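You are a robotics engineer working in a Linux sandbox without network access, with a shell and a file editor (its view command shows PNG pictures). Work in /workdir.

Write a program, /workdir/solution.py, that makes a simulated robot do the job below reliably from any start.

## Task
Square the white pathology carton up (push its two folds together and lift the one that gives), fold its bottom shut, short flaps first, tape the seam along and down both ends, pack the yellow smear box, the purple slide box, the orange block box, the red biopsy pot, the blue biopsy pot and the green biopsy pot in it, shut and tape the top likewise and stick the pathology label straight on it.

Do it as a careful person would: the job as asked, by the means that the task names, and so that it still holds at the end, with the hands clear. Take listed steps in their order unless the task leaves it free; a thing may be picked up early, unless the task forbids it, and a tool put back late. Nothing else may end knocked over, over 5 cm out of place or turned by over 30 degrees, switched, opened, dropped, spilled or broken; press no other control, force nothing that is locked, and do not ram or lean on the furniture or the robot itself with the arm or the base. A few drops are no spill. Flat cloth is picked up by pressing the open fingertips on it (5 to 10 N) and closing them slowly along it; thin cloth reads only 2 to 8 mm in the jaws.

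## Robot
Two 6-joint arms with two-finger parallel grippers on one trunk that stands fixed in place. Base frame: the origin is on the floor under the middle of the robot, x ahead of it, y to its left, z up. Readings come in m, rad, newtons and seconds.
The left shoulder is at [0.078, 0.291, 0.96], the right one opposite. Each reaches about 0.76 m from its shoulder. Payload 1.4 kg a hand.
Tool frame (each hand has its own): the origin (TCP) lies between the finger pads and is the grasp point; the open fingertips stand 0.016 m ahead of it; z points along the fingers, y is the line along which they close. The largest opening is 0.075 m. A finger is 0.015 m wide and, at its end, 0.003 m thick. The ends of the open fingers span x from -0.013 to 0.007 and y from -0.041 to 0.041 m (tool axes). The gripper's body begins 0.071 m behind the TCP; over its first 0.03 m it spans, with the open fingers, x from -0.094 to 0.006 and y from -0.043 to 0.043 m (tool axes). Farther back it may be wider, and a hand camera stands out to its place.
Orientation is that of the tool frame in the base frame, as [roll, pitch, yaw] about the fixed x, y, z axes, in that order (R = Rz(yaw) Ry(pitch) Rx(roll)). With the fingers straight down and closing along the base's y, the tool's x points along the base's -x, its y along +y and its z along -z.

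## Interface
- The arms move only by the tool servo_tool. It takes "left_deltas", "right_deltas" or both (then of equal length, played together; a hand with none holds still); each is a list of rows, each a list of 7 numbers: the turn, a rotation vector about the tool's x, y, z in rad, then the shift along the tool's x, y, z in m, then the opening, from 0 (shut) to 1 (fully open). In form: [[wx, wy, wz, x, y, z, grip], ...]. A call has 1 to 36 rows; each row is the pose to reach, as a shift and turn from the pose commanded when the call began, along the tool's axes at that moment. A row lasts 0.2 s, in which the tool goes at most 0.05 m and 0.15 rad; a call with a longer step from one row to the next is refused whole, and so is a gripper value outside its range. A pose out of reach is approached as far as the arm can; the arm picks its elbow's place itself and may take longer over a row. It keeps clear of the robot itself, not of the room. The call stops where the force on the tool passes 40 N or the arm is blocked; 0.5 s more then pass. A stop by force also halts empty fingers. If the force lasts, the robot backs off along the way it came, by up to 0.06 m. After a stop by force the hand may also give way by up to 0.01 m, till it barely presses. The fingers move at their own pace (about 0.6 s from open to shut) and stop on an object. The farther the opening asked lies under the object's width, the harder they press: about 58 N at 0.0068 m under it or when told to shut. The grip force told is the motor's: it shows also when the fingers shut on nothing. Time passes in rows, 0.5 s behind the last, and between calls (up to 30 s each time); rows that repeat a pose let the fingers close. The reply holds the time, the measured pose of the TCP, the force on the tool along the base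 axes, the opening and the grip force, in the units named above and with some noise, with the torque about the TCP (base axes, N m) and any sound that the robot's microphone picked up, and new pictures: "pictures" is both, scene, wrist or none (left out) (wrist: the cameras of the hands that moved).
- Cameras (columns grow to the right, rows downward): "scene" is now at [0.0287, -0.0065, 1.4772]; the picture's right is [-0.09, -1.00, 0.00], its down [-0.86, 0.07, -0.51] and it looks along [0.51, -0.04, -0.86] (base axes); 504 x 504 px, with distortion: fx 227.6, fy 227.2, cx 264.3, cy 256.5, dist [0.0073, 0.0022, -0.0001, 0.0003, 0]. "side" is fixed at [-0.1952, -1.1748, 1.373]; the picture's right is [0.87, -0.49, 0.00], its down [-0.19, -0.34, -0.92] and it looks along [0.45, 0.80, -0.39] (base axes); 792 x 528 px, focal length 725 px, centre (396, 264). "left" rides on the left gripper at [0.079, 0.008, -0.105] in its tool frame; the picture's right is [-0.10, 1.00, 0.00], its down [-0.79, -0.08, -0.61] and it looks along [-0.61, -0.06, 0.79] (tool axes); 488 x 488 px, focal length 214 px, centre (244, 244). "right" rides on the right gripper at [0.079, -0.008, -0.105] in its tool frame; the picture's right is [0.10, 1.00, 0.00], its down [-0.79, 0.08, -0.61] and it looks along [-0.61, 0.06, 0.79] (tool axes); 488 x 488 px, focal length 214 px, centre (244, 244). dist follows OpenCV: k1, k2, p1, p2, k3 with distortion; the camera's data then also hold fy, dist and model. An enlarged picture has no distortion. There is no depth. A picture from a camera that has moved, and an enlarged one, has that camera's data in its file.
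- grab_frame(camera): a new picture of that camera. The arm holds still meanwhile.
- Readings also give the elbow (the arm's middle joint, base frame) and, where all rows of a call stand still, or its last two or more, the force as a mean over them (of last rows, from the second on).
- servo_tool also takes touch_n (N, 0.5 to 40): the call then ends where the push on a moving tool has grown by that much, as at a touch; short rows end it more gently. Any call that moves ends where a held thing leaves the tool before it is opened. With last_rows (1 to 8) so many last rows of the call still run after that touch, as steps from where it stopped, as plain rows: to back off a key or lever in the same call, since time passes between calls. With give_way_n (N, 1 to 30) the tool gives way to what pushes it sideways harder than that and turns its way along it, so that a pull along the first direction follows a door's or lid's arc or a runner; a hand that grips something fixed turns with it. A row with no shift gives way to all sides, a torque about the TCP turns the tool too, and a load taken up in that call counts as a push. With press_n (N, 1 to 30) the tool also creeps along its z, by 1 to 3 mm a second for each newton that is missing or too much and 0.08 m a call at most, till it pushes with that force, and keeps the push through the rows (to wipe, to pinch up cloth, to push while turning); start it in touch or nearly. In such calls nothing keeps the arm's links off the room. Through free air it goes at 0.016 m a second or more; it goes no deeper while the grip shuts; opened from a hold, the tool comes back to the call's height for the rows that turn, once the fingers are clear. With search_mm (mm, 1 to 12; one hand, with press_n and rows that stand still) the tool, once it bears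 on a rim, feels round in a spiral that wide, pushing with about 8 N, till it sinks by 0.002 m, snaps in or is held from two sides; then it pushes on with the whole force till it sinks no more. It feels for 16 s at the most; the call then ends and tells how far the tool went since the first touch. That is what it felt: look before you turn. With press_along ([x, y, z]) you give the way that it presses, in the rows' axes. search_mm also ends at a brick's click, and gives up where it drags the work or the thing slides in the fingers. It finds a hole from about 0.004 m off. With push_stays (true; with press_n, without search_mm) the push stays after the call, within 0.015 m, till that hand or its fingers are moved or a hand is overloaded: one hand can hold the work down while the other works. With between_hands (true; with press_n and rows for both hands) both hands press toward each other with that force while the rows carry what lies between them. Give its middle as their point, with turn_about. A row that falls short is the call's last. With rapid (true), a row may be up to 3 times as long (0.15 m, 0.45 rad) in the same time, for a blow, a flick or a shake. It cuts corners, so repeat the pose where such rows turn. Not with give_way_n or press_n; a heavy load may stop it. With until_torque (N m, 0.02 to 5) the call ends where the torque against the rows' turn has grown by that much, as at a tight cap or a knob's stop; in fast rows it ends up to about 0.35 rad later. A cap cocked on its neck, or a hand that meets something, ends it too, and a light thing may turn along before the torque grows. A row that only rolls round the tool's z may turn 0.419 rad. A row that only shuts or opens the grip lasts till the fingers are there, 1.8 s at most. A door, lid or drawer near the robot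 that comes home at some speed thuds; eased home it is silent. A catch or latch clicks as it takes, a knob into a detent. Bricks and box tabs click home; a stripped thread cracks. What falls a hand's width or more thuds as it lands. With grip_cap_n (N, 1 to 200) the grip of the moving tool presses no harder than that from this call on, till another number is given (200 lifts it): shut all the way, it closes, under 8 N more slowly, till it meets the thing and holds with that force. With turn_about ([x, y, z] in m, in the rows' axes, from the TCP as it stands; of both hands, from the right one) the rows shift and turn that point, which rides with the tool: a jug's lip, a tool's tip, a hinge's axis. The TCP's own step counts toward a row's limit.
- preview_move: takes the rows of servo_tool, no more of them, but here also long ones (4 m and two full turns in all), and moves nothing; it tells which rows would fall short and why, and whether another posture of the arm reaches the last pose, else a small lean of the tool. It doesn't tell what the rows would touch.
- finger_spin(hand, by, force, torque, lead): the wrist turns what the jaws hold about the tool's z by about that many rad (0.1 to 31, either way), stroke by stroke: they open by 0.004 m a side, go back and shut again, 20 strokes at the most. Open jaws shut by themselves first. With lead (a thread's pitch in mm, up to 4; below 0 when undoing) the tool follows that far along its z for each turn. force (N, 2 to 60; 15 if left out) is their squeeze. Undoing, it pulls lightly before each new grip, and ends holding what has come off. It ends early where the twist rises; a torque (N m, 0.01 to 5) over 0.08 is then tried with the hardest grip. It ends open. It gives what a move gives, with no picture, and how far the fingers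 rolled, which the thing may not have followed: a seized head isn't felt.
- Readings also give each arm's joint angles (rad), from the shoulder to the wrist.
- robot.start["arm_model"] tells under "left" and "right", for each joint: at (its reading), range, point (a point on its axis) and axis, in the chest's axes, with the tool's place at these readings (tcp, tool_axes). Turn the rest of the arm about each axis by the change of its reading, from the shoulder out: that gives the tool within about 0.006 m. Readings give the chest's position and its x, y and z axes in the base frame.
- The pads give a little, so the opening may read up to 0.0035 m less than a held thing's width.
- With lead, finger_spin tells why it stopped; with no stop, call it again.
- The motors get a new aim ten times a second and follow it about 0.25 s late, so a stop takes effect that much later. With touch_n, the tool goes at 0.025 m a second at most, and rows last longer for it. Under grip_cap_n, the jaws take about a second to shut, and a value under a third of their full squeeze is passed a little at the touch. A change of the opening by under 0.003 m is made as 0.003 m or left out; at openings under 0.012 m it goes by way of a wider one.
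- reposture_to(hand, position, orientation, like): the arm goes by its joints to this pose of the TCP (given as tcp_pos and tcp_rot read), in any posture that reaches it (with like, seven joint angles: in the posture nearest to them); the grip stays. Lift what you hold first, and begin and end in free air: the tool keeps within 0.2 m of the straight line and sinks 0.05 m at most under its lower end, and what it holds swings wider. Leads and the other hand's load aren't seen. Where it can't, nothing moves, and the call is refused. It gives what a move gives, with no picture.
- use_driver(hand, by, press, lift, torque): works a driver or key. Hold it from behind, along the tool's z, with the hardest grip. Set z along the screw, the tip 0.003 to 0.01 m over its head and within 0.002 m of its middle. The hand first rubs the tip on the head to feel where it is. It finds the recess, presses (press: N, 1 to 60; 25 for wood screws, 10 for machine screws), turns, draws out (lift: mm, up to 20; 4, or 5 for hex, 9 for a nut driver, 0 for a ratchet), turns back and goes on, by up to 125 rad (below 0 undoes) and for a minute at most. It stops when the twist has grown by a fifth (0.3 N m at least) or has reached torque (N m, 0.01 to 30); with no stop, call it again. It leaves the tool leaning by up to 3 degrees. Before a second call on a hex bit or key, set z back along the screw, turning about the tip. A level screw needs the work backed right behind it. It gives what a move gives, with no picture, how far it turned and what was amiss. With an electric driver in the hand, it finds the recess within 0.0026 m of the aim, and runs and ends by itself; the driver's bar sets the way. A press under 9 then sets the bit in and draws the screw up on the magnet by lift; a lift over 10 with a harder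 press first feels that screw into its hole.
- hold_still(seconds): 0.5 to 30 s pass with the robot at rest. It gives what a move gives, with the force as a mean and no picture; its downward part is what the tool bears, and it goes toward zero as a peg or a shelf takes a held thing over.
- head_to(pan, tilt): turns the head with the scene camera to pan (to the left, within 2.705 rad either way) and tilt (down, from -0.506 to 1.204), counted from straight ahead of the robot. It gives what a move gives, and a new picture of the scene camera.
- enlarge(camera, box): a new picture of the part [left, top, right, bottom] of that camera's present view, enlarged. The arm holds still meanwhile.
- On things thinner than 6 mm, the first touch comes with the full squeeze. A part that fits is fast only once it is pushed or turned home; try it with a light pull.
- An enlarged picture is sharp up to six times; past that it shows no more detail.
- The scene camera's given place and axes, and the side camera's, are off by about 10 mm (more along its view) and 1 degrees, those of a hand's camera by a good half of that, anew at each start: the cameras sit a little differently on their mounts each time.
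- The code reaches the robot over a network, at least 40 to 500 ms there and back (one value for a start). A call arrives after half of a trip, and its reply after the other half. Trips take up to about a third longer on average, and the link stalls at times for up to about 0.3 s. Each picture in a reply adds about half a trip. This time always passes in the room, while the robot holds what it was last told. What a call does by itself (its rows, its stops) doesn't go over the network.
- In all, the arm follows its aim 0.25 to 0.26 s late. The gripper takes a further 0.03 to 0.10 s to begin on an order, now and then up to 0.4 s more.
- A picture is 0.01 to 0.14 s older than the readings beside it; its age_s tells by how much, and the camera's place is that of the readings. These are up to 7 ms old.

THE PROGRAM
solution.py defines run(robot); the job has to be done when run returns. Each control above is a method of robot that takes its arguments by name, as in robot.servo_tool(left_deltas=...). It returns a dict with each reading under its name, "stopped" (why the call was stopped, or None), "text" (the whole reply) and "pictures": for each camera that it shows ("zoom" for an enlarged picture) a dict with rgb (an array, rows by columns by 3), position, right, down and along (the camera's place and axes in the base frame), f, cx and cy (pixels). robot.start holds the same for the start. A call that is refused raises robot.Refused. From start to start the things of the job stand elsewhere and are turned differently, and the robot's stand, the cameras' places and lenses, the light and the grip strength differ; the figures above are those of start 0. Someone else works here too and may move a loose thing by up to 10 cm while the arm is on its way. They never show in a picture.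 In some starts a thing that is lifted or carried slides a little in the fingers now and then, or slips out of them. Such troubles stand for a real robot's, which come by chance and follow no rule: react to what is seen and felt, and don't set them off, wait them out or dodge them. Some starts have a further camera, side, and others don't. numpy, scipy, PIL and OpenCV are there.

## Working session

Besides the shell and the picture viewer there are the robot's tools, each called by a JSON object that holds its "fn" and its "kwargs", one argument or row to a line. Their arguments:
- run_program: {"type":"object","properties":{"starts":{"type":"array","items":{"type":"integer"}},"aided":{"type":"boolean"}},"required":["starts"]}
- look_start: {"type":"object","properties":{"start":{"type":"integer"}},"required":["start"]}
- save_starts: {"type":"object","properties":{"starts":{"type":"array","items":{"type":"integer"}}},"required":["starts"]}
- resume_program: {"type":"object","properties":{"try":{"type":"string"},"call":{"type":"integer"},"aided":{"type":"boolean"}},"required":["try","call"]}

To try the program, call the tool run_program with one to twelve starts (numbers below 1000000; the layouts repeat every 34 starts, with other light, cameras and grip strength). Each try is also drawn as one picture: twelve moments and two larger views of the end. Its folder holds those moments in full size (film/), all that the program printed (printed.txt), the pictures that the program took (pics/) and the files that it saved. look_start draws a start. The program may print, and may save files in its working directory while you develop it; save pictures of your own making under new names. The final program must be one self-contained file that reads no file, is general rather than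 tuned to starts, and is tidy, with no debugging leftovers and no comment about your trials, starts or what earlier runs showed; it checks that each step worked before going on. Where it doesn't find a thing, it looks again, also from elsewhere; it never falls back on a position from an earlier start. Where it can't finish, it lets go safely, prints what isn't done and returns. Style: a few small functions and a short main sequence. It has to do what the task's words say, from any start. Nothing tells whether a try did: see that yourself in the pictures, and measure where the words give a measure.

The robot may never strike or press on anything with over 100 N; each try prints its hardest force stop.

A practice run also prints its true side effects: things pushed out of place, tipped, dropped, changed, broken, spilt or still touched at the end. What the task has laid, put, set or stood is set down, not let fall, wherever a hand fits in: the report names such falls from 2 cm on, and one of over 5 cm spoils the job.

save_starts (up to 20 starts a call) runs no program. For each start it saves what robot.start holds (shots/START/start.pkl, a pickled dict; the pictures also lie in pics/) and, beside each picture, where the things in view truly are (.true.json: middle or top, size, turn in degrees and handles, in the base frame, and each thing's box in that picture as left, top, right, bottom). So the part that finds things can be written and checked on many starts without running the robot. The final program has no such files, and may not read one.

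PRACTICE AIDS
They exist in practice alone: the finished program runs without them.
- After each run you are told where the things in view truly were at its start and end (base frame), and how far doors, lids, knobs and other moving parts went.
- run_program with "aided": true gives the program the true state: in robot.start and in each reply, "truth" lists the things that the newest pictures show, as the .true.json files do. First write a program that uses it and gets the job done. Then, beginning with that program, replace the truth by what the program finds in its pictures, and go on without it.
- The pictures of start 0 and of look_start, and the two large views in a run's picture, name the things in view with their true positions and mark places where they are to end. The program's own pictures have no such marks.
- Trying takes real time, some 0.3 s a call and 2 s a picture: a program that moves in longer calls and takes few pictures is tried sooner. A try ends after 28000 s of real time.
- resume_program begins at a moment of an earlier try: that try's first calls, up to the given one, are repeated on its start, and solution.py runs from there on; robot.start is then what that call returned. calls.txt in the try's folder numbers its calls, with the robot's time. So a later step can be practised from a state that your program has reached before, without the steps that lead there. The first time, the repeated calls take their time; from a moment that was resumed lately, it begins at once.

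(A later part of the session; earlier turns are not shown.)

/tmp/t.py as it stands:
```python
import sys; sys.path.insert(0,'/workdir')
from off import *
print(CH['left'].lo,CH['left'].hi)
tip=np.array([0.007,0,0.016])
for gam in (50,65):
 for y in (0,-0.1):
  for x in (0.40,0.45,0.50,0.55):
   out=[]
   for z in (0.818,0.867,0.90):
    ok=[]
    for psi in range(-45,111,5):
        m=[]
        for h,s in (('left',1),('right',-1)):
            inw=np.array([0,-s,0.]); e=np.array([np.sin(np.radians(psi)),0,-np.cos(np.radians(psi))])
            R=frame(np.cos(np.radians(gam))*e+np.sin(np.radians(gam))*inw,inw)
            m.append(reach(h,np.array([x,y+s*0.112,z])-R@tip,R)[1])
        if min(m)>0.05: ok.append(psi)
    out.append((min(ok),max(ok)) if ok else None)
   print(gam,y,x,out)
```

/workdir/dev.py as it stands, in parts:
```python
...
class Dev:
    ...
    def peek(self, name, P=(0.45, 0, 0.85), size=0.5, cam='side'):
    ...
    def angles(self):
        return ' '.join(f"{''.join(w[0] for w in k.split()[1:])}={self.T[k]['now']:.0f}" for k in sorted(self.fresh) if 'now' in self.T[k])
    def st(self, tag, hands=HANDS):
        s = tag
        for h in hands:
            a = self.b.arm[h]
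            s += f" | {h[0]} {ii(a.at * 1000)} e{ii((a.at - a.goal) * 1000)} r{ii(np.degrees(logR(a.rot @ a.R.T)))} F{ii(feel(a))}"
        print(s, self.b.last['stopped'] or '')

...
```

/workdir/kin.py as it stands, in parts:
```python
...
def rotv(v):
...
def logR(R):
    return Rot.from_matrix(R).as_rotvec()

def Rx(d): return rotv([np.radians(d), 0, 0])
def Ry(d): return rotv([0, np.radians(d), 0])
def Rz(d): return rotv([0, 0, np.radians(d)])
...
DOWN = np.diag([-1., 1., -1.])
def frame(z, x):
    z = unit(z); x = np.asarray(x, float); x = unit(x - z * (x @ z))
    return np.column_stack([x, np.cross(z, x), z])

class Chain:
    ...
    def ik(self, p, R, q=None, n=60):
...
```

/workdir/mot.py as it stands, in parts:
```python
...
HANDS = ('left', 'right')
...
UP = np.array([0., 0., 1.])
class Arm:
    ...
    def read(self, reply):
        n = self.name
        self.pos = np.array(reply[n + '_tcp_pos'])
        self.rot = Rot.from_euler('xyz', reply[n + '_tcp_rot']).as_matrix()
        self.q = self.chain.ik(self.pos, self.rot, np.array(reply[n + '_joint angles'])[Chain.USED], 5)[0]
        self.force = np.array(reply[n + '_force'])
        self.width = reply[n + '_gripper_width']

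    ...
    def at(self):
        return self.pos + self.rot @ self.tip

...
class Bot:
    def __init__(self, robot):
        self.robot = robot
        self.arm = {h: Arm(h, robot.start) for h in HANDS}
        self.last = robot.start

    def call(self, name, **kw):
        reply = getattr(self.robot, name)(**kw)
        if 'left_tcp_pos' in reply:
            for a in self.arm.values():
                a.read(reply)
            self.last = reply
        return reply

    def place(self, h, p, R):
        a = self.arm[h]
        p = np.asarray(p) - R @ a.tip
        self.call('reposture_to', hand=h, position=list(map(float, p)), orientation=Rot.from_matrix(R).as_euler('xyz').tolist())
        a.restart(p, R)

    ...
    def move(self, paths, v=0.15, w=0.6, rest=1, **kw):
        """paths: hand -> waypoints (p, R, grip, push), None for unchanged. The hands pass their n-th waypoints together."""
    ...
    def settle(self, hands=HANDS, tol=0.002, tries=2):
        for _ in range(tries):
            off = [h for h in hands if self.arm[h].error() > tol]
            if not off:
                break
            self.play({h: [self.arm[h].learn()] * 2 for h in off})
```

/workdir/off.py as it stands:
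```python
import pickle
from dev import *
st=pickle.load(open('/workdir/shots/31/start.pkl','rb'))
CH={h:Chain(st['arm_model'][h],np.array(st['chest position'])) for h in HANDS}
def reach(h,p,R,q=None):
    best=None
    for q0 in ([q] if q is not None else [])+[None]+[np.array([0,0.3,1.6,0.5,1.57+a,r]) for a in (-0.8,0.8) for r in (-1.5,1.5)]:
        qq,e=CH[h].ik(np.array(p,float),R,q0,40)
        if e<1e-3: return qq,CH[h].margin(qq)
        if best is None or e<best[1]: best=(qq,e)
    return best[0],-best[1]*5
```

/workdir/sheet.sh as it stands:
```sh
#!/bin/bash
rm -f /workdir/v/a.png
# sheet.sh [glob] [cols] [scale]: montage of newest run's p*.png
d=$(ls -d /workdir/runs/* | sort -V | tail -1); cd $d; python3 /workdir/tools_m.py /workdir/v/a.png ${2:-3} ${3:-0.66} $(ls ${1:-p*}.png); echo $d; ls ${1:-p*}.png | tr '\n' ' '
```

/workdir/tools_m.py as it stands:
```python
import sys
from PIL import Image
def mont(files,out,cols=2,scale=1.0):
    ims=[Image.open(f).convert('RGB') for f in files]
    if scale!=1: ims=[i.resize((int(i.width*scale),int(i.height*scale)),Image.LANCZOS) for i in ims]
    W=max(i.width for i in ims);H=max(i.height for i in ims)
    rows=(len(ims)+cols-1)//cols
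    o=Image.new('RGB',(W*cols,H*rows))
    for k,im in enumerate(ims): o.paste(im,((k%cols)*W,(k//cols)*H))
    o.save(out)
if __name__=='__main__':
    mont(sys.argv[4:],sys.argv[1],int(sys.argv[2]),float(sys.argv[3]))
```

```bash
cd /workdir; python3 - <<'E'
s=open('mot.py').read()
s=s.replace("        self.last = robot.start\n","        self.last = robot.start\n        self.n = 0\n")
s=s.replace("        reply = getattr(self.robot, name)(**kw)\n","        reply = getattr(self.robot, name)(**kw)\n        self.n += 1\n")
open('mot.py','w').write(s)
s=open('dev.py').read()
s+='''
def staged(robot, stages):
    """resume.txt: 'runs/NNN_startS stage' (or empty); then stages after that one run."""
    words = open('/workdir/resume.txt').read().split()
    if words and 'arm_model' not in robot.start or words and robot.start['time'] > 0.5:
        b, d, S = pickle.load(open(f'/workdir/{words[0]}/ck_{words[1]}.pkl', 'rb')); b.robot = robot; d.n = 0
        stages = stages[[f.__name__ for f in stages].index(words[1]) + 1:]
    else:
        b = Bot(robot); d = Dev(b); S = {}
    for f in stages:
        f(b, d, S)
        b.robot = None; pickle.dump((b, d, S), open(f'ck_{f.__name__}.pkl', 'wb')); b.robot = robot
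        print('== done', f.__name__, 'call', b.n, 't', b.last['time'])
def cosd(a): return np.cos(np.radians(a))
def sind(a): return np.sin(np.radians(a))
'''
open('dev.py','w').write(s)
E
: > resume.txt
cat > e1.py <<'E'
from dev import *
def wall(d):
    for k,f in (('C left wall',1),('C right wall',1),('C back wall',-1)):
        if k in d.fresh: return d.T[k]['now'] if f>0 else 180-d.T[k]['now']
def square(b,d,S):
    L,Rr=b.arm['left'],b.arm['right']
    tl,tr=38,16
    b.place('right',[0.35,-0.3,1.0],Ry(-15)@DOWN); b.place('left',[0.35,0.3,1.0],Ry(-15)@DOWN)
    t=d.T['C inside']; yaw=t['yaw']; M=Rz(yaw); X,Y,Z=M.T
    c=np.array(t['top']); c[2]=0.74; c+=0.045*Y
    RL=Rz(yaw+90)@Rx(-tl)@DOWN; RR=Rz(yaw+90)@Rx(tr)@DOWN
    L.tip=np.array([-0.003,-0.003,0.016]); Rr.tip=np.array([-0.003,-0.0375,0.016])
    pl=c-0.120*X+0.003*Z; pr=c+0.268*X
    b.move({'left':[(pl+0.12*Z,RL,0),(pl+0.02*Z,)],'right':[(pr+0.12*Z,RR,1),(pr+0.02*Z,)]})
    b.settle()
    b.move({'left':[(pl,),(None,None,None,-3*Z)],'right':[(pr,),(None,None,None,-3*Z)]},v=0.03)
    pl[2]=L.at[2]; pr[2]=Rr.at[2]+0.008
    b.move({'right':[(pr,None,None,0*Z)]},v=0.03); b.settle(['right'],tol=0.0007,tries=3)
    b.move({'left':[(pl+0.008*X,)],'right':[(pr-0.018*X,)]},v=0.01)
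    b.move({'left':[(None,None,None,4*X-2*Z)],'right':[(None,None,None,-4*X)]},v=0.03)
    pr=Rr.at.copy()
    def ang(tag):
        d.peek(tag,c+0.07*X+0.08*Z,0.6); return wall(d)
    for F in range(8,33,4):
        up=min(0.025,(F-4)*0.003)
        b.move({'left':[(None,None,None,F*X+(F*up/0.37-2)*Z)],'right':[(pr+up*Z,None,None,-F*X-F*up/0.37*Z)]},v=0.03)
        if F>12 and ang('a')>5: break
    def fold(th): return pr+0.15*((cosd(th)-1)*X+sind(th)*Z)-0.012*Z
    b.move({'left':[(None,None,None,4*X-3*Z)],'right':[(fold(20),None,None,-4*X)]},v=0.03)
    b.move({'left':[(None,None,None,2*X-3*Z)],'right':[(fold(th),None,None,-2*X-(th>60)*2*Z) for th in range(20,86,5)]},v=0.06)
    b.move({'right':[(None,None,None,-1*X-6*Z)]})
    b.move({'left':[(None,None,None,0*X),(L.goal-0.03*X+0.04*Z,),(L.goal-0.1*X+0.12*Z,)]})
    for th1 in (95,100,110,120):
        b.move({'right':[(fold(th),None,None,-1*X-5*Z) for th in range(90,th1+1,5)]},v=0.06); a=ang('c')
        b.move({'right':[(fold(th),None,None,-3*Z) for th in range(th1,84,-5)]},v=0.08)
        b.move({'right':[(fold(85)+0.005*Z,None,None,0*Z),(fold(75)+0.012*Z,)]},v=0.05,rest=5); a2=ang('r'); print(th1,a,a2)
        if a2>87: break
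        b.move({'right':[(fold(75),),(fold(85),None,None,-1*X-5*Z)]},v=0.05)
    b.move({'right':[(fold(85)+0.05*Z+0.05*X,)]})
    t=d.T['C inside']; S['M']=Rz(t['yaw']); S['c']=np.array(t['top'])+0.045*S['M'][:,1]
def turn(b,d,S,M,c,M1,c1,psi0=65,psi1=-25,gam=50,F=6):
    """M: X axis (to the right), Y forward, Z up; c: pinch centre"""
    def poses(M,c,psi,gap,push):
        X,Y,Z=M.T; e=sind(psi)*Y-cosd(psi)*Z
        return {h:(c+s*(0.112+gap)*X,frame(cosd(gam)*e-sind(gam)*s*X,-s*X),1,-s*push*X) for h,s in (('left',-1),('right',1))}
    def go(ps,**k): b.move({h:[p[h] for p in ps] for h in HANDS},**k)
    for h in HANDS: b.arm[h].tip=np.array([0.007,0,0.016])
    go([poses(M,c+0.1*UP,psi0-20,0.05,0),poses(M,c,psi0,0.02,0)]); b.settle(); d.st('near')
    go([poses(M,c,psi0,0,0),poses(M,c,psi0,0,F)],v=0.03); d.st('squeeze'); d.peek('sq',c,0.7)
    path=[]
    w=logR(M1@M.T)
    for t in np.linspace(0,1,10):
        al=90*t; p=c+(c1-c)*t; p[2]=0.74+0.1265*sind(al)+0.078*cosd(al)+0.025
        path.append(poses(rotv(w*t)@M,p,psi0+(psi1-psi0)*t,0,F))
    go(path,v=0.08,w=0.4); d.st('turned'); d.peek('tu',c1,0.7)
    go([poses(M1,c1,psi1,0,F)],v=0.04); d.st('set')
    go([poses(M1,c1,psi1,0,0),poses(M1,c1,psi1,0.04,0)],v=0.05)
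    go([poses(M1,c1+0.03*UP,0,0.06,0),poses(M1,c1+0.12*UP,30,0.08,0)]); d.peek('up',c1,0.7)
    print(d.angles(),d.T['C'],d.T['C inside'])
def stand(b,d,S):
    S['c1']=np.array([0.45,0,0.74+0.1265])
    turn(b,d,S,S['M'],S['c'],Rz(-90),S['c1'])
E
cat > solution.py <<'E'
import sys
sys.path.insert(0,'/workdir')
from e1 import *
def run(robot): staged(robot,[square,stand])
E
```

```text
(no output)
```

{"fn": "run_program", "kwargs": {
  "starts": [31],
  "aided": true
}}

```text
start 31: the program crashed; ended at 85 s after 45 calls; force stops 0; side effects: none; picture: runs/020_start31/film.png
truly, at the start (base frame, m): white pathology carton middle [0.418, -0.034, 0.742], turned -77.0 degrees; yellow smear box middle [0.347, 0.215, 0.755], turned 24.0 degrees; white pathology carton inside top [0.375, -0.044, 0.818], turned -77.0 degrees; purple slide box middle [0.283, 0.373, 0.759], turned 25.0 degrees; orange block box middle [0.315, 0.294, 0.761], turned 18.0 degrees; red biopsy pot middle [0.371, 0.408, 0.765], turned 22.0 degrees; blue biopsy pot middle [0.403, 0.33, 0.765], turned 22.0 degrees; green biopsy pot middle [0.435, 0.251, 0.765], turned 22.0 degrees; pathology label middle [0.34, -0.571, 0.815], turned -72.0 degrees; specimen tray middle [0.352, 0.309, 0.746], turned 22.0 degrees; white pathology carton left bottom flap middle [0.328, -0.019, 0.748], turned to 0.0 degrees (shut 90.0, open 0.0); white pathology carton front bottom flap middle [0.332, -0.054, 0.742], turned to 0.0 degrees (shut 90.0, open 0.0); white pathology carton left wall middle [0.41, 0.0, 0.748], turned to 2.0 degrees (shut 90.0, open 0.0); white pathology carton back bottom flap middle [0.366, -0.2, 0.751], turned to 0.0 degrees (shut 90.0, open 0.0); white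 pathology carton back wall middle [0.453, -0.18, 0.751], turned to 178.0 degrees (shut 90.0, open 0.0); white pathology carton left top flap middle [0.493, 0.02, 0.748], turned to 0.0 degrees (shut 90.0, open 0.0)
truly, at the end (base frame, m): white pathology carton middle [0.414, 0.033, 0.742], turned -80.0 degrees; yellow smear box middle [0.347, 0.215, 0.755], turned 24.0 degrees; white pathology carton inside top [0.37, 0.026, 0.818], turned -80.0 degrees; purple slide box middle [0.283, 0.373, 0.759], turned 25.0 degrees; orange block box middle [0.315, 0.294, 0.761], turned 18.0 degrees; red biopsy pot middle [0.371, 0.408, 0.765], turned 22.0 degrees; blue biopsy pot middle [0.403, 0.33, 0.765], turned 22.0 degrees; green biopsy pot middle [0.435, 0.251, 0.765], turned 22.0 degrees; pathology label middle [0.34, -0.571, 0.815], turned -72.0 degrees; white pathology carton back wall middle [0.434, -0.08, 0.842], turned to 140.1 degrees (shut 90.0, open 0.0); white pathology carton left wall middle [0.405, 0.086, 0.793], turned to 39.9 degrees (shut 90.0, open 0.0); white pathology carton left bottom flap middle [0.322, 0.072, 0.793], turned to 0.0 degrees (shut 90.0, open 0.0); white pathology carton back bottom flap middle [0.346, -0.095, 0.842], turned to 0.0 degrees (shut 90.0, open 0.0); white pathology carton right wall middle [0.443, -0.133, 0.79], turned to 39.9 degrees (shut 90.0, open 0.0); white pathology carton back top flap middle [0.521, -0.065, 0.842], turned to 0.0 degrees (shut 90.0, open 0.0); white pathology carton left top flap middle [0.489, 0.1, 0.793], turned to 0.0 degrees (shut 90.0, open 0.0)
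truly, parts that move: white pathology carton left bottom flap turns from 90 (shut) to 0 (open) degrees: 0 at the start, 0 to 0 on the way, 0 at the end; white pathology carton front bottom flap turns from 90 (shut) to 0 (open) degrees: 0 at the start, 0 to 0.6 on the way, 0.6 at the end; white pathology carton left wall turns from 90 (shut) to 0 (open) degrees: 2 at the start, 2 to 94.1 on the way, 39.9 at the end; white pathology carton back bottom flap turns from 90 (shut) to 0 (open) degrees: 0 at the start, 0 to 0 on the way, 0 at the end; white pathology carton back wall turns from 90 (shut) to 0 (open) degrees: 178 at the start, 85.9 to 178 on the way, 140.1 at the end; white pathology carton left top flap turns from 90 (shut) to 0 (open) degrees: 0 at the start, 0 to 0 on the way, 0 at the end; white pathology carton right top flap turns from 90 (shut) to 0 (open) degrees: -0 at the start, -0 to -0 on the way, -0 at the end; white pathology carton back top flap turns from 90 (shut) to 0 (open) degrees: 0 at the start, 0 to 0 on the way, 0 at the end
95 94.1 39.9
100 39.9 39.9
110 39.9 39.9
120 39.9 39.9
== done square call 45 t 84.4
Traceback (most recent call last):
  File "solution.py", line 4, in run
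    def run(robot): staged(robot,[square,stand])
                    ~~~~~~^^^^^^^^^^^^^^^^^^^^^^
  File "/workdir/dev.py", line 68, in staged
    f(b, d, S)
    ~^^^^^^^^^
  File "/workdir/e1.py", line 62, in stand
    turn(b,d,S,S['M'],S['c'],Rz(-90),S['c1'])
    ~~~~^^^^^^^^^^^^^^^^^^^^^^^^^^^^^^^^^^^^^
  File "/workdir/e1.py", line 48, in turn
    go([poses(M,c+0.1*UP,psi0-20,0.05,0),poses(M,c,psi0,0.02,0)]); b.settle(); d.st('near')
    ~~^^^^^^^^^^^^^^^^^^^^^^^^^^^^^^^^^^^^^^^^^^^^^^^^^^^^^^^^^^^
  File "/workdir/e1.py", line 46, in go
    def go(ps,**k): b.move({h:[p[h] for p in ps] for h in HANDS},**k)
                    ~~~~~~^^^^^^^^^^^^^^^^^^^^^^^^^^^^^^^^^^^^^^^^^^^
  File "/workdir/mot.py", line 128, in move
    rows[h].append(a.aim(now[0] + step * t - R @ a.tip, R, grip, now[3] + more * t))
                   ~~~~~^^^^^^^^^^^^^^^^^^^^^^^^^^^^^^^^^^^^^^^^^^^^^^^^^^^^^^^^^^^
  File "/workdir/mot.py", line 44, in aim
    raise ValueError(f'{self.name} cannot reach {np.round(p, 3)} {np.round(q, 2)} {miss:.3f}')
ValueError: left cannot reach [0.384 0.18  0.82 ] [-0.09  0.9   2.74 -1.54  0.77  1.62] 0.032
```

```bash
cd /workdir; ./sheet.sh "p*_[stu][qup]" 3 0.6
```

```text
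/workdir/runs/020_start31ls: cannot access 'p*_[stu][qup].png': No such file or directory
Traceback (most recent call last):
  File "/workdir/tools_m.py", line 12, in <module>
    mont(sys.argv[4:],sys.argv[1],int(sys.argv[2]),float(sys.argv[3]))
    ~~~~^^^^^^^^^^^^^^^^^^^^^^^^^^^^^^^^^^^^^^^^^^^^^^^^^^^^^^^^^^^^^^
  File "/workdir/tools_m.py", line 6, in mont
    W=max(i.width for i in ims);H=max(i.height for i in ims)
ValueError: max() iterable argument is empty
ls: cannot access 'p*_[stu][qup].png': No such file or directory
```

View /workdir/v/a.png

```text
The path /workdir/v/a.png does not exist. Please provide a valid path.
```

```bash
cd /workdir
sed -i 's/for th1 in (95,100,110,120):/for th1 in (140,):/' e1.py; sed -i 's/psi0=65,psi1=-25/psi0=60,psi1=-25/' e1.py
```

```text
(no output)
```

{"fn": "run_program", "kwargs": {
  "starts": [31],
  "aided": true
}}

```text
start 31: the program crashed; ended at 55 s after 27 calls; force stops 0; side effects: none; picture: runs/021_start31/film.png
truly, at the start (base frame, m): white pathology carton middle [0.418, -0.034, 0.742], turned -77.0 degrees; yellow smear box middle [0.347, 0.215, 0.755], turned 24.0 degrees; white pathology carton inside top [0.375, -0.044, 0.818], turned -77.0 degrees; purple slide box middle [0.283, 0.373, 0.759], turned 25.0 degrees; orange block box middle [0.315, 0.294, 0.761], turned 18.0 degrees; red biopsy pot middle [0.371, 0.408, 0.765], turned 22.0 degrees; blue biopsy pot middle [0.403, 0.33, 0.765], turned 22.0 degrees; green biopsy pot middle [0.435, 0.251, 0.765], turned 22.0 degrees; pathology label middle [0.34, -0.571, 0.815], turned -72.0 degrees; specimen tray middle [0.352, 0.309, 0.746], turned 22.0 degrees; white pathology carton left bottom flap middle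 [0.328, -0.019, 0.748], turned to 0.0 degrees (shut 90.0, open 0.0); white pathology carton front bottom flap middle [0.332, -0.054, 0.742], turned to 0.0 degrees (shut 90.0, open 0.0); white pathology carton left wall middle [0.41, 0.0, 0.748], turned to 2.0 degrees (shut 90.0, open 0.0); white pathology carton back bottom flap middle [0.366, -0.2, 0.751], turned to 0.0 degrees (shut 90.0, open 0.0); white pathology carton back wall middle [0.453, -0.18, 0.751], turned to 178.0 degrees (shut 90.0, open 0.0); white pathology carton left top flap middle [0.493, 0.02, 0.748], turned to 0.0 degrees (shut 90.0, open 0.0)
truly, at the end (base frame, m): white pathology carton middle [0.428, -0.025, 0.742], turned -79.0 degrees; yellow smear box middle [0.347, 0.215, 0.755], turned 24.0 degrees; white pathology carton inside top [0.385, -0.034, 0.818], turned -79.0 degrees; purple slide box middle [0.283, 0.373, 0.759], turned 25.0 degrees; orange block box middle [0.315, 0.294, 0.761], turned 18.0 degrees; red biopsy pot middle [0.371, 0.408, 0.765], turned 22.0 degrees; blue biopsy pot middle [0.403, 0.33, 0.765], turned 22.0 degrees; green biopsy pot middle [0.435, 0.251, 0.765], turned 22.0 degrees; pathology label middle [0.34, -0.571, 0.815], turned -72.0 degrees; white pathology carton left wall middle [0.409, 0.08, 0.819], turned to 86.3 degrees (shut 90.0, open 0.0); white pathology carton back wall middle [0.43, -0.035, 0.895], turned to 93.7 degrees (shut 90.0, open 0.0); white pathology carton right wall middle [0.45, -0.14, 0.818], turned to 86.3 degrees (shut 90.0, open 0.0); white pathology carton left bottom flap middle [0.325, 0.064, 0.819], turned to 0.0 degrees (shut 90.0, open 0.0); white pathology carton right bottom flap middle [0.366, -0.156, 0.818],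 turned to -0.0 degrees (shut 90.0, open 0.0); white pathology carton back bottom flap middle [0.343, -0.051, 0.895], turned to 0.0 degrees (shut 90.0, open 0.0); white pathology carton right top flap middle [0.533, -0.124, 0.818], turned to -0.0 degrees (shut 90.0, open 0.0)
truly, parts that move: white pathology carton left bottom flap turns from 90 (shut) to 0 (open) degrees: 0 at the start, 0 to 0 on the way, 0 at the end; white pathology carton front bottom flap turns from 90 (shut) to 0 (open) degrees: 0 at the start, 0 to 0 on the way, 0 at the end; white pathology carton left wall turns from 90 (shut) to 0 (open) degrees: 2 at the start, 2 to 135 on the way, 86.3 at the end; white pathology carton back bottom flap turns from 90 (shut) to 0 (open) degrees: 0 at the start, 0 to 0 on the way, 0 at the end; white pathology carton back wall turns from 90 (shut) to 0 (open) degrees: 178 at the start, 45 to 178 on the way, 93.7 at the end; white pathology carton left top flap turns from 90 (shut) to 0 (open) degrees: 0 at the start, 0 to 0 on the way, 0 at the end; white pathology carton right top flap turns from 90 (shut) to 0 (open) degrees: -0 at the start, -0 to -0 on the way, -0 at the end; white pathology carton back top flap turns from 90 (shut) to 0 (open) degrees: 0 at the start, 0 to 0 on the way, 0 at the end
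140 135.0 86.3
== done square call 27 t 55.2
Traceback (most recent call last):
  File "solution.py", line 4, in run
    def run(robot): staged(robot,[square,stand])
                    ~~~~~~^^^^^^^^^^^^^^^^^^^^^^
  File "/workdir/dev.py", line 68, in staged
    f(b, d, S)
    ~^^^^^^^^^
  File "/workdir/e1.py", line 62, in stand
    turn(b,d,S,S['M'],S['c'],Rz(-90),S['c1'])
    ~~~~^^^^^^^^^^^^^^^^^^^^^^^^^^^^^^^^^^^^^
  File "/workdir/e1.py", line 48, in turn
    go([poses(M,c+0.1*UP,psi0-20,0.05,0),poses(M,c,psi0,0.02,0)]); b.settle(); d.st('near')
    ~~^^^^^^^^^^^^^^^^^^^^^^^^^^^^^^^^^^^^^^^^^^^^^^^^^^^^^^^^^^^
  File "/workdir/e1.py", line 46, in go
    def go(ps,**k): b.move({h:[p[h] for p in ps] for h in HANDS},**k)
                    ~~~~~~^^^^^^^^^^^^^^^^^^^^^^^^^^^^^^^^^^^^^^^^^^^
  File "/workdir/mot.py", line 128, in move
    rows[h].append(a.aim(now[0] + step * t - R @ a.tip, R, grip, now[3] + more * t))
                   ~~~~~^^^^^^^^^^^^^^^^^^^^^^^^^^^^^^^^^^^^^^^^^^^^^^^^^^^^^^^^^^^
  File "/workdir/mot.py", line 44, in aim
    raise ValueError(f'{self.name} cannot reach {np.round(p, 3)} {np.round(q, 2)} {miss:.3f}')
ValueError: left cannot reach [0.398 0.115 0.82 ] [ 0.18  0.85  2.68 -1.54  1.03  1.78] 0.011
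```

```bash
cd /workdir; ./sheet.sh "p*_[stu][qup]" 3 0.6
```

```text
/workdir/runs/021_start31ls: cannot access 'p*_[stu][qup].png': No such file or directory
Traceback (most recent call last):
  File "/workdir/tools_m.py", line 12, in <module>
    mont(sys.argv[4:],sys.argv[1],int(sys.argv[2]),float(sys.argv[3]))
    ~~~~^^^^^^^^^^^^^^^^^^^^^^^^^^^^^^^^^^^^^^^^^^^^^^^^^^^^^^^^^^^^^^
  File "/workdir/tools_m.py", line 6, in mont
    W=max(i.width for i in ims);H=max(i.height for i in ims)
ValueError: max() iterable argument is empty
ls: cannot access 'p*_[stu][qup].png': No such file or directory
```

View /workdir/v/a.png

```text
The path /workdir/v/a.png does not exist. Please provide a valid path.
```

```bash
cd /workdir; cat >> dev.py <<'E'

class Fake:
    """offline stand-in: goes exactly where told; catches reach errors before a real run"""
    def __init__(self, start): self.start = start; self.b = None
    def __getattr__(self, name):
        def f(**kw):
            b = self.b; r = dict(b.last); r['stopped'] = None; r['truth'] = []; r['text'] = ''
            if name == 'servo_tool':
                for h in HANDS:
                    rows = np.array(kw.get(h + '_deltas', [[0] * 7]), float)
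                    st = np.diff(np.vstack([np.zeros(7), rows]), axis=0)
                    if np.linalg.norm(st[:, 3:6], axis=1).max() > 0.15 or np.linalg.norm(st[:, :3], axis=1).max() > 0.45: print('STEP too long', h)
            for h, a in b.arm.items():
                p, R, q = a.p, a.R, a.qd
                if name == 'reposture_to' and kw['hand'] == h:
                    p, R = np.array(kw['position']), Rot.from_euler('xyz', kw['orientation']).as_matrix(); q = a.chain.ik(p, R)[0]
                r[h + '_tcp_pos'] = p; r[h + '_tcp_rot'] = Rot.from_matrix(R).as_euler('xyz'); r[h + '_joint angles'] = np.insert(q, 2, 0)
            pic = pickle.load(open('/workdir/shots/31/start.pkl', 'rb'))['pictures']['side']
            r['pictures'] = {k: pic for k in ('zoom', 'side', 'scene', 'left', 'right')}
            return r
        return f
E
python3 - <<'E'
s=open('/workdir/dev.py').read()
s=s.replace("    for f in stages:\n        f(b, d, S)","    if isinstance(robot, Fake): robot.b = b\n    for f in stages:\n        f(b, d, S)")
open('/workdir/dev.py','w').write(s)
E
cat > dry.sh <<'E'
#!/bin/bash
mkdir -p /tmp/dry; cd /tmp/dry; python3 -c "
import sys; sys.path.insert(0,'/workdir')
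import solution,dev,pickle
st=pickle.load(open('/workdir/shots/31/start.pkl','rb'))
if open('/workdir/resume.txt').read().split(): st['time']=9
else:
    import json,glob; st['truth']=[t for f in glob.glob('/workdir/shots/31/pics/*.true.json') for t in json.load(open(f))['things']]
solution.run(dev.Fake(st))" 2>&1 | grep -E "Error|STEP|== done|line [0-9]+, in" | grep -v -E "mot.py|dev.py|<string>|solution.py"
E
chmod +x dry.sh; echo "runs/021_start31 square" > resume.txt
sed -i 's/psi0=60,psi1=-25/psi0=50,psi1=-33/; s/np.array(\[0.45,0,0.74+0.1265\])/np.array([0.42,0,0.74+0.1265])/' e1.py; ./dry.sh
```

```text
== done stand call 36 t 55.2
```

{"fn": "resume_program", "kwargs": {
  "try": "runs/021_start31",
  "call": 27,
  "aided": true
}}

```text
start 31: the program ran to its end; ended at 80 s after 11 calls; force stops 0; side effects: none; picture: runs/022_start31/film.png
truly, at the start (base frame, m): white pathology carton middle [0.418, -0.034, 0.742], turned -77.0 degrees; yellow smear box middle [0.347, 0.215, 0.755], turned 24.0 degrees; white pathology carton inside top [0.375, -0.044, 0.818], turned -77.0 degrees; purple slide box middle [0.283, 0.373, 0.759], turned 25.0 degrees; orange block box middle [0.315, 0.294, 0.761], turned 18.0 degrees; red biopsy pot middle [0.371, 0.408, 0.765], turned 22.0 degrees; blue biopsy pot middle [0.403, 0.33, 0.765], turned 22.0 degrees; green biopsy pot middle [0.435, 0.251, 0.765], turned 22.0 degrees; pathology label middle [0.34, -0.571, 0.815], turned -72.0 degrees; specimen tray middle [0.352, 0.309, 0.746], turned 22.0 degrees; white pathology carton left bottom flap middle [0.328, -0.019, 0.748], turned to 0.0 degrees (shut 90.0, open 0.0); white pathology carton front bottom flap middle [0.332,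 -0.054, 0.742], turned to 0.0 degrees (shut 90.0, open 0.0); white pathology carton left wall middle [0.41, 0.0, 0.748], turned to 2.0 degrees (shut 90.0, open 0.0); white pathology carton back bottom flap middle [0.366, -0.2, 0.751], turned to 0.0 degrees (shut 90.0, open 0.0); white pathology carton back wall middle [0.453, -0.18, 0.751], turned to 178.0 degrees (shut 90.0, open 0.0); white pathology carton left top flap middle [0.493, 0.02, 0.748], turned to 0.0 degrees (shut 90.0, open 0.0)
truly, at the end (base frame, m): white pathology carton middle [0.404, 0.025, 0.742], turned -83.0 degrees; yellow smear box middle [0.384, 0.199, 0.755], turned 23.0 degrees; white pathology carton inside top [0.36, 0.02, 0.818], turned -83.0 degrees; purple slide box middle [0.284, 0.372, 0.759], turned 25.0 degrees; orange block box middle [0.316, 0.293, 0.761], turned 18.0 degrees; red biopsy pot middle [0.372, 0.408, 0.765], turned 22.0 degrees; blue biopsy pot middle [0.404, 0.329, 0.765], turned 22.0 degrees; green biopsy pot middle [0.436, 0.251, 0.765], turned 22.0 degrees; pathology label middle [0.34, -0.571, 0.815], turned -72.0 degrees; white pathology carton back wall middle [0.414, -0.059, 0.869], turned to 124.4 degrees (shut 90.0, open 0.0); white pathology carton right wall middle [0.422, -0.128, 0.805], turned to 55.6 degrees (shut 90.0, open 0.0); white pathology carton back bottom flap middle [0.326, -0.069, 0.869], turned to 0.0 degrees (shut 90.0, open 0.0); white pathology carton left wall middle [0.396, 0.094, 0.807], turned to 55.6 degrees (shut 90.0, open 0.0); white pathology carton left top flap middle [0.481, 0.104, 0.807], turned to 0.0 degrees (shut 90.0, open 0.0); white pathology carton back top flap middle [0.502, -0.049, 0.869], turned to -0.0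 degrees (shut 90.0, open 0.0); white pathology carton right bottom flap middle [0.338, -0.137, 0.804], turned to -0.0 degrees (shut 90.0, open 0.0)
truly, parts that move: white pathology carton left bottom flap turns from 90 (shut) to 0 (open) degrees: 0 at the start, 0 to 0 on the way, 0 at the end; white pathology carton front bottom flap turns from 90 (shut) to 0 (open) degrees: 0 at the start, 0 to 0 on the way, 0 at the end; white pathology carton left wall turns from 90 (shut) to 0 (open) degrees: 2 at the start, 2 to 135 on the way, 55.6 at the end; white pathology carton back bottom flap turns from 90 (shut) to 0 (open) degrees: 0 at the start, 0 to 0 on the way, 0 at the end; white pathology carton back wall turns from 90 (shut) to 0 (open) degrees: 178 at the start, 45 to 178 on the way, 124.4 at the end; white pathology carton left top flap turns from 90 (shut) to 0 (open) degrees: 0 at the start, 0 to 0 on the way, 0 at the end; white pathology carton right top flap turns from 90 (shut) to 0 (open) degrees: -0 at the start, -0 to -0 on the way, -0 at the end; white pathology carton back top flap turns from 90 (shut) to 0 (open) degrees: 0 at the start, 0 to 0 on the way, -0 at the end
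near | l [407 97 835] e[2 -2 17] r[-2 -4 -1] F[1 -1 -4] | r [454 -160 818] e[-2 0 0] r[0 0 0] F[0 0 0] 
squeeze | l [426 84 835] e[17 4 17] r[0 -5 3] F[-3 -4 -2] | r [448 -133 821] e[-4 7 3] r[1 0 1] F[-2 2 0] 
turned | l [407 103 882] e[-13 -9 -9] r[1 3 -3] F[4 -2 1] | r [429 -94 926] e[9 18 35] r[7 -3 -1] F[-1 0 -6] 
set | l [405 104 854] e[-15 -8 -12] r[1 3 -3] F[4 -1 2] | r [434 -88 927] e[14 24 60] r[11 -4 -3] F[0 -1 -10] 
bbf=0 btf=-0 bw=124 ltf=0 lw=56 rtf=-0 rw=56 {'name': 'white pathology carton', 'centre': [0.404, 0.025, 0.742], 'size': [0.22, 0.101, 0.004], 'yaw': -83.0, 'tilt': 0, 'foot_top_z': [0.74, 0.743]} {'name': 'white pathology carton inside', 'top': [0.36, 0.02, 0.818], 'size': [0.208, 0.138], 'yaw': -83.0}
== done stand call 38 t 79.7
```

```bash
cd /workdir; ./sheet.sh "p*_[stu][qup]" 3 0.6
```

```text
/workdir/runs/022_start31
p00_sq.png p01_tu.png p02_up.png 
```

View /workdir/v/a.png

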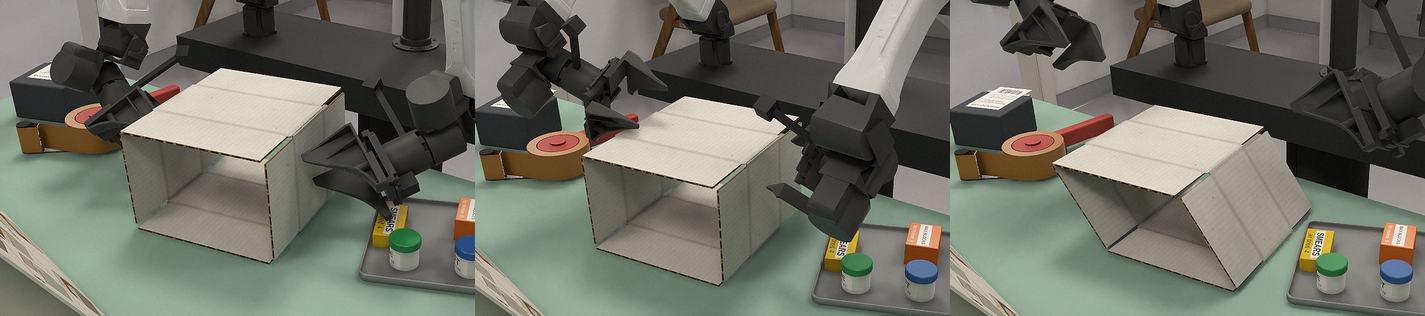

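```bash
cd /workdir; sed -i 's/for gam in (50,65):/for gam in (58,):/; s/+np.sin(np.radians(gam))\*inw,inw)/+np.sin(np.radians(gam))*inw,-inw)/; s/tip=np.array(\[0.007,0,0.016\])/tip=np.array([-0.013,0,0.016])/; s/for y in (0,-0.1)/for y in (0,-0.05,-0.1)/' /tmp/t.py; python3 /tmp/t.py
sed -i 's/frame(cosd(gam)\*e-sind(gam)\*s\*X,-s\*X)/frame(cosd(gam)*e-sind(gam)*s*X,s*X)/; s/gam=50/gam=58/; s/np.array(\[0.007,0,0.016\])/np.array([-0.013,0,0.016])/' e1.py; ./dry.sh
```

```text
[-2.583 -1.536  0.035 -1.536  0.035 -2.059] [3.019 2.059 3.054 1.536 3.107 2.059]
58 0 0.4 [(-45, 55), (-40, 65), (-35, 70)]
58 0 0.45 [(-35, 65), (-30, 70), (-25, 75)]
58 0 0.5 [(-25, 70), (-20, 75), (-20, 80)]
58 0 0.55 [(-15, 80), (-10, 85), (-5, 90)]
58 -0.05 0.4 [(-35, 55), (-30, 65), (-25, 70)]
58 -0.05 0.45 [(-30, 65), (-25, 70), (-20, 75)]
58 -0.05 0.5 [(-20, 70), (-15, 80), (-10, 80)]
58 -0.05 0.55 [(-10, 80), (-5, 85), (-5, 85)]
58 -0.1 0.4 [(-30, 60), (-20, 65), (-15, 75)]
58 -0.1 0.45 [(-20, 65), (-15, 75), (-10, 80)]
58 -0.1 0.5 [(-10, 75), (-10, 80), (-5, 85)]
58 -0.1 0.55 [(-5, 80), (0, 85), (5, 90)]
  File "/workdir/e1.py", line 62, in stand
  File "/workdir/e1.py", line 48, in turn
  File "/workdir/e1.py", line 46, in go
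    raise ValueError(f'{self.name} cannot reach {np.round(p, 3)} {np.round(q, 2)} {miss:.3f}')
ValueError: right cannot reach [ 0.466 -0.209  0.916] [-0.1   0.45  1.76  0.9   0.48 -2.06] 0.017
```

```bash
cd /workdir; python3 - <<'E'
s=open('e1.py').read()
s=s.replace("def poses(M,c,psi,gap,push):","def poses(M,c,psi,gap,push,gam=gam):")
s=s.replace("poses(M,c+0.1*UP,psi0-20,0.05,0)","poses(M,c+0.1*UP,psi0,0.05,0,40)")
s=s.replace("go([poses(M1,c1+0.03*UP,0,0.06,0),poses(M1,c1+0.12*UP,30,0.08,0)])","go([poses(M1,c1+0.03*UP,0,0.06,0),poses(M1,c1+0.12*UP,30,0.08,0,40)])")
s=s.replace("psi1=-33","psi1=-30")
open('e1.py','w').write(s)
E
./dry.sh
```

```text
== done stand call 36 t 55.2
```

{"fn": "resume_program", "kwargs": {
  "try": "runs/021_start31",
  "call": 27,
  "aided": true
}}

```text
start 31: the program ran to its end; ended at 80 s after 11 calls; force stops 0; side effects: none; picture: runs/023_start31/film.png
truly, at the start (base frame, m): white pathology carton middle [0.418, -0.034, 0.742], turned -77.0 degrees; yellow smear box middle [0.347, 0.215, 0.755], turned 24.0 degrees; white pathology carton inside top [0.375, -0.044, 0.818], turned -77.0 degrees; purple slide box middle [0.283, 0.373, 0.759], turned 25.0 degrees; orange block box middle [0.315, 0.294, 0.761], turned 18.0 degrees; red biopsy pot middle [0.371, 0.408, 0.765], turned 22.0 degrees; blue biopsy pot middle [0.403, 0.33, 0.765], turned 22.0 degrees; green biopsy pot middle [0.435, 0.251, 0.765], turned 22.0 degrees; pathology label middle [0.34, -0.571, 0.815], turned -72.0 degrees; specimen tray middle [0.352, 0.309, 0.746], turned 22.0 degrees; white pathology carton left bottom flap middle [0.328, -0.019, 0.748], turned to 0.0 degrees (shut 90.0, open 0.0); white pathology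 carton front bottom flap middle [0.332, -0.054, 0.742], turned to 0.0 degrees (shut 90.0, open 0.0); white pathology carton left wall middle [0.41, 0.0, 0.748], turned to 2.0 degrees (shut 90.0, open 0.0); white pathology carton back bottom flap middle [0.366, -0.2, 0.751], turned to 0.0 degrees (shut 90.0, open 0.0); white pathology carton back wall middle [0.453, -0.18, 0.751], turned to 178.0 degrees (shut 90.0, open 0.0); white pathology carton left top flap middle [0.493, 0.02, 0.748], turned to 0.0 degrees (shut 90.0, open 0.0)
truly, at the end (base frame, m): white pathology carton middle [0.418, 0.029, 0.742], turned -91.0 degrees; yellow smear box middle [0.347, 0.215, 0.755], turned 24.0 degrees; purple slide box middle [0.283, 0.373, 0.759], turned 25.0 degrees; orange block box middle [0.315, 0.294, 0.761], turned 18.0 degrees; red biopsy pot middle [0.371, 0.408, 0.765], turned 22.0 degrees; blue biopsy pot middle [0.403, 0.33, 0.765], turned 22.0 degrees; green biopsy pot middle [0.435, 0.251, 0.765], turned 22.0 degrees; pathology label middle [0.34, -0.571, 0.815], turned -72.0 degrees; white pathology carton back wall middle [0.417, -0.058, 0.868], turned to 125.4 degrees (shut 90.0, open 0.0); white pathology carton right wall middle [0.416, -0.126, 0.804], turned to 54.6 degrees (shut 90.0, open 0.0); white pathology carton left wall middle [0.419, 0.097, 0.806], turned to 54.6 degrees (shut 90.0, open 0.0); white pathology carton back top flap middle [0.506, -0.06, 0.868], turned to 0.0 degrees (shut 90.0, open 0.0); white pathology carton back bottom flap middle [0.328, -0.057, 0.868], turned to 0.0 degrees (shut 90.0, open 0.0); white pathology carton right top flap middle [0.501, -0.128, 0.804], turned to -0.0 degrees (shut 90.0, open 0.0); white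 pathology carton right bottom flap middle [0.331, -0.125, 0.804], turned to -0.0 degrees (shut 90.0, open 0.0); white pathology carton left bottom flap middle [0.335, 0.098, 0.806], turned to 0.0 degrees (shut 90.0, open 0.0)
truly, parts that move: white pathology carton left bottom flap turns from 90 (shut) to 0 (open) degrees: 0 at the start, 0 to 0 on the way, 0 at the end; white pathology carton front bottom flap turns from 90 (shut) to 0 (open) degrees: 0 at the start, 0 to 0 on the way, 0 at the end; white pathology carton left wall turns from 90 (shut) to 0 (open) degrees: 2 at the start, 2 to 91.5 on the way, 54.6 at the end; white pathology carton back bottom flap turns from 90 (shut) to 0 (open) degrees: 0 at the start, 0 to 0 on the way, 0 at the end; white pathology carton back wall turns from 90 (shut) to 0 (open) degrees: 178 at the start, 88.5 to 178 on the way, 125.4 at the end; white pathology carton left top flap turns from 90 (shut) to 0 (open) degrees: 0 at the start, 0 to 0 on the way, 0 at the end; white pathology carton right wall turns from 90 (shut) to 0 (open) degrees: 86.3 at the start, 42 to 91.5 on the way, 54.6 at the end; white pathology carton right bottom flap turns from 90 (shut) to 0 (open) degrees: -0 at the start, -0 to -0 on the way, -0 at the end
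near | l [404 99 818] e[-1 -1 0] r[0 0 0] F[-1 1 1] | r [457 -159 821] e[1 1 3] r[0 -1 0] F[0 0 0] 
squeeze | l [408 73 824] e[0 -7 6] r[-1 -1 -1] F[-1 -3 1] | r [447 -134 820] e[-4 6 2] r[1 0 1] F[-1 3 1] 
turned | l [419 94 903] e[-1 -18 11] r[-4 -1 0] F[0 0 0] | r [433 -88 924] e[13 24 33] r[9 -5 -1] F[-3 0 -5] 
set | l [420 97 882] e[0 -15 16] r[-4 -1 0] F[0 -2 -2] | r [434 -82 923] e[14 30 56] r[12 -3 -2] F[-2 0 -10] 
bbf=0 btf=0 bw=125 lbf=0 lw=55 rbf=-0 rtf=-0 rw=55 {'name': 'white pathology carton', 'centre': [0.418, 0.029, 0.742], 'size': [0.22, 0.101, 0.004], 'yaw': -91.0, 'tilt': 0, 'foot_top_z': [0.74, 0.743]} {'name': 'white pathology carton inside', 'top': [0.386, -0.039, 0.818], 'size': [0.208, 0.138], 'yaw': -79.0}
== done stand call 38 t 79.2
```

```bash
cd /workdir; ./sheet.sh "p*_[stu][qup]" 3 0.6
```

```text
/workdir/runs/023_start31
p00_sq.png p01_tu.png p02_up.png 
```

View /workdir/v/a.png

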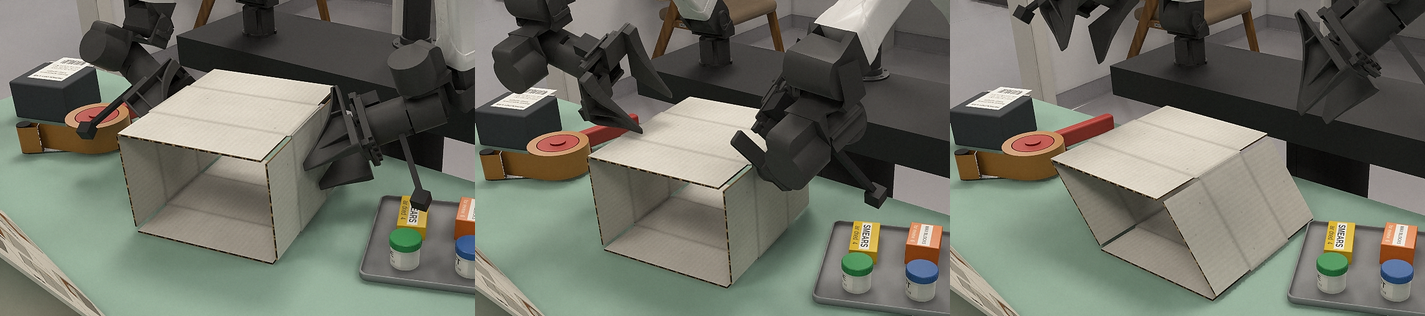

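```bash
cd /workdir; python3 - <<'E'
s=open('e1.py').read()
s+='''
def pinchtest(b,d,S):
    M,c=S['M'],S['c']; gam=58; psi0=50; print(c,d.T['C inside'])
    def poses(M,c,psi,gap,push,gam=gam):
        X,Y,Z=M.T; e=sind(psi)*Y-cosd(psi)*Z
        return {h:(c+s*(0.112+gap)*X,frame(cosd(gam)*e-sind(gam)*s*X,s*X),1,-s*push*X) for h,s in (('left',-1),('right',1))}
    def go(ps,**k): b.move({h:[p[h] for p in ps] for h in HANDS},**k)
    def st(t):
        d.st(t); print('   gap',round((b.arm['right'].at-b.arm['left'].at)@M[:,0]*1000),b.arm['left'].force,b.arm['right'].force)
    for h in HANDS: b.arm[h].tip=np.array([-0.013,0,0.016])
    go([poses(M,c+0.1*UP,psi0,0.05,0,40),poses(M,c,psi0,0.02,0)]); b.settle(); st('near')
    for F in (0,3,6,9):
        go([poses(M,c,psi0,0,F)],v=0.03); st(f'squeeze{F}')
    d.peek('sq',c,0.45); print(d.angles(),d.T['C'])
    for z in (0.02,0.04):
        go([poses(M,c+z*UP,psi0,0,F)],v=0.03); st('lift'); d.peek('sq',c,0.45); print(d.angles(),d.T['C'])
'''
open('e1.py','w').write(s)
E
sed -i 's/\[square,stand\]/[square,pinchtest]/' solution.py; ./dry.sh
```

```text
== done pinchtest call 37 t 55.2
```

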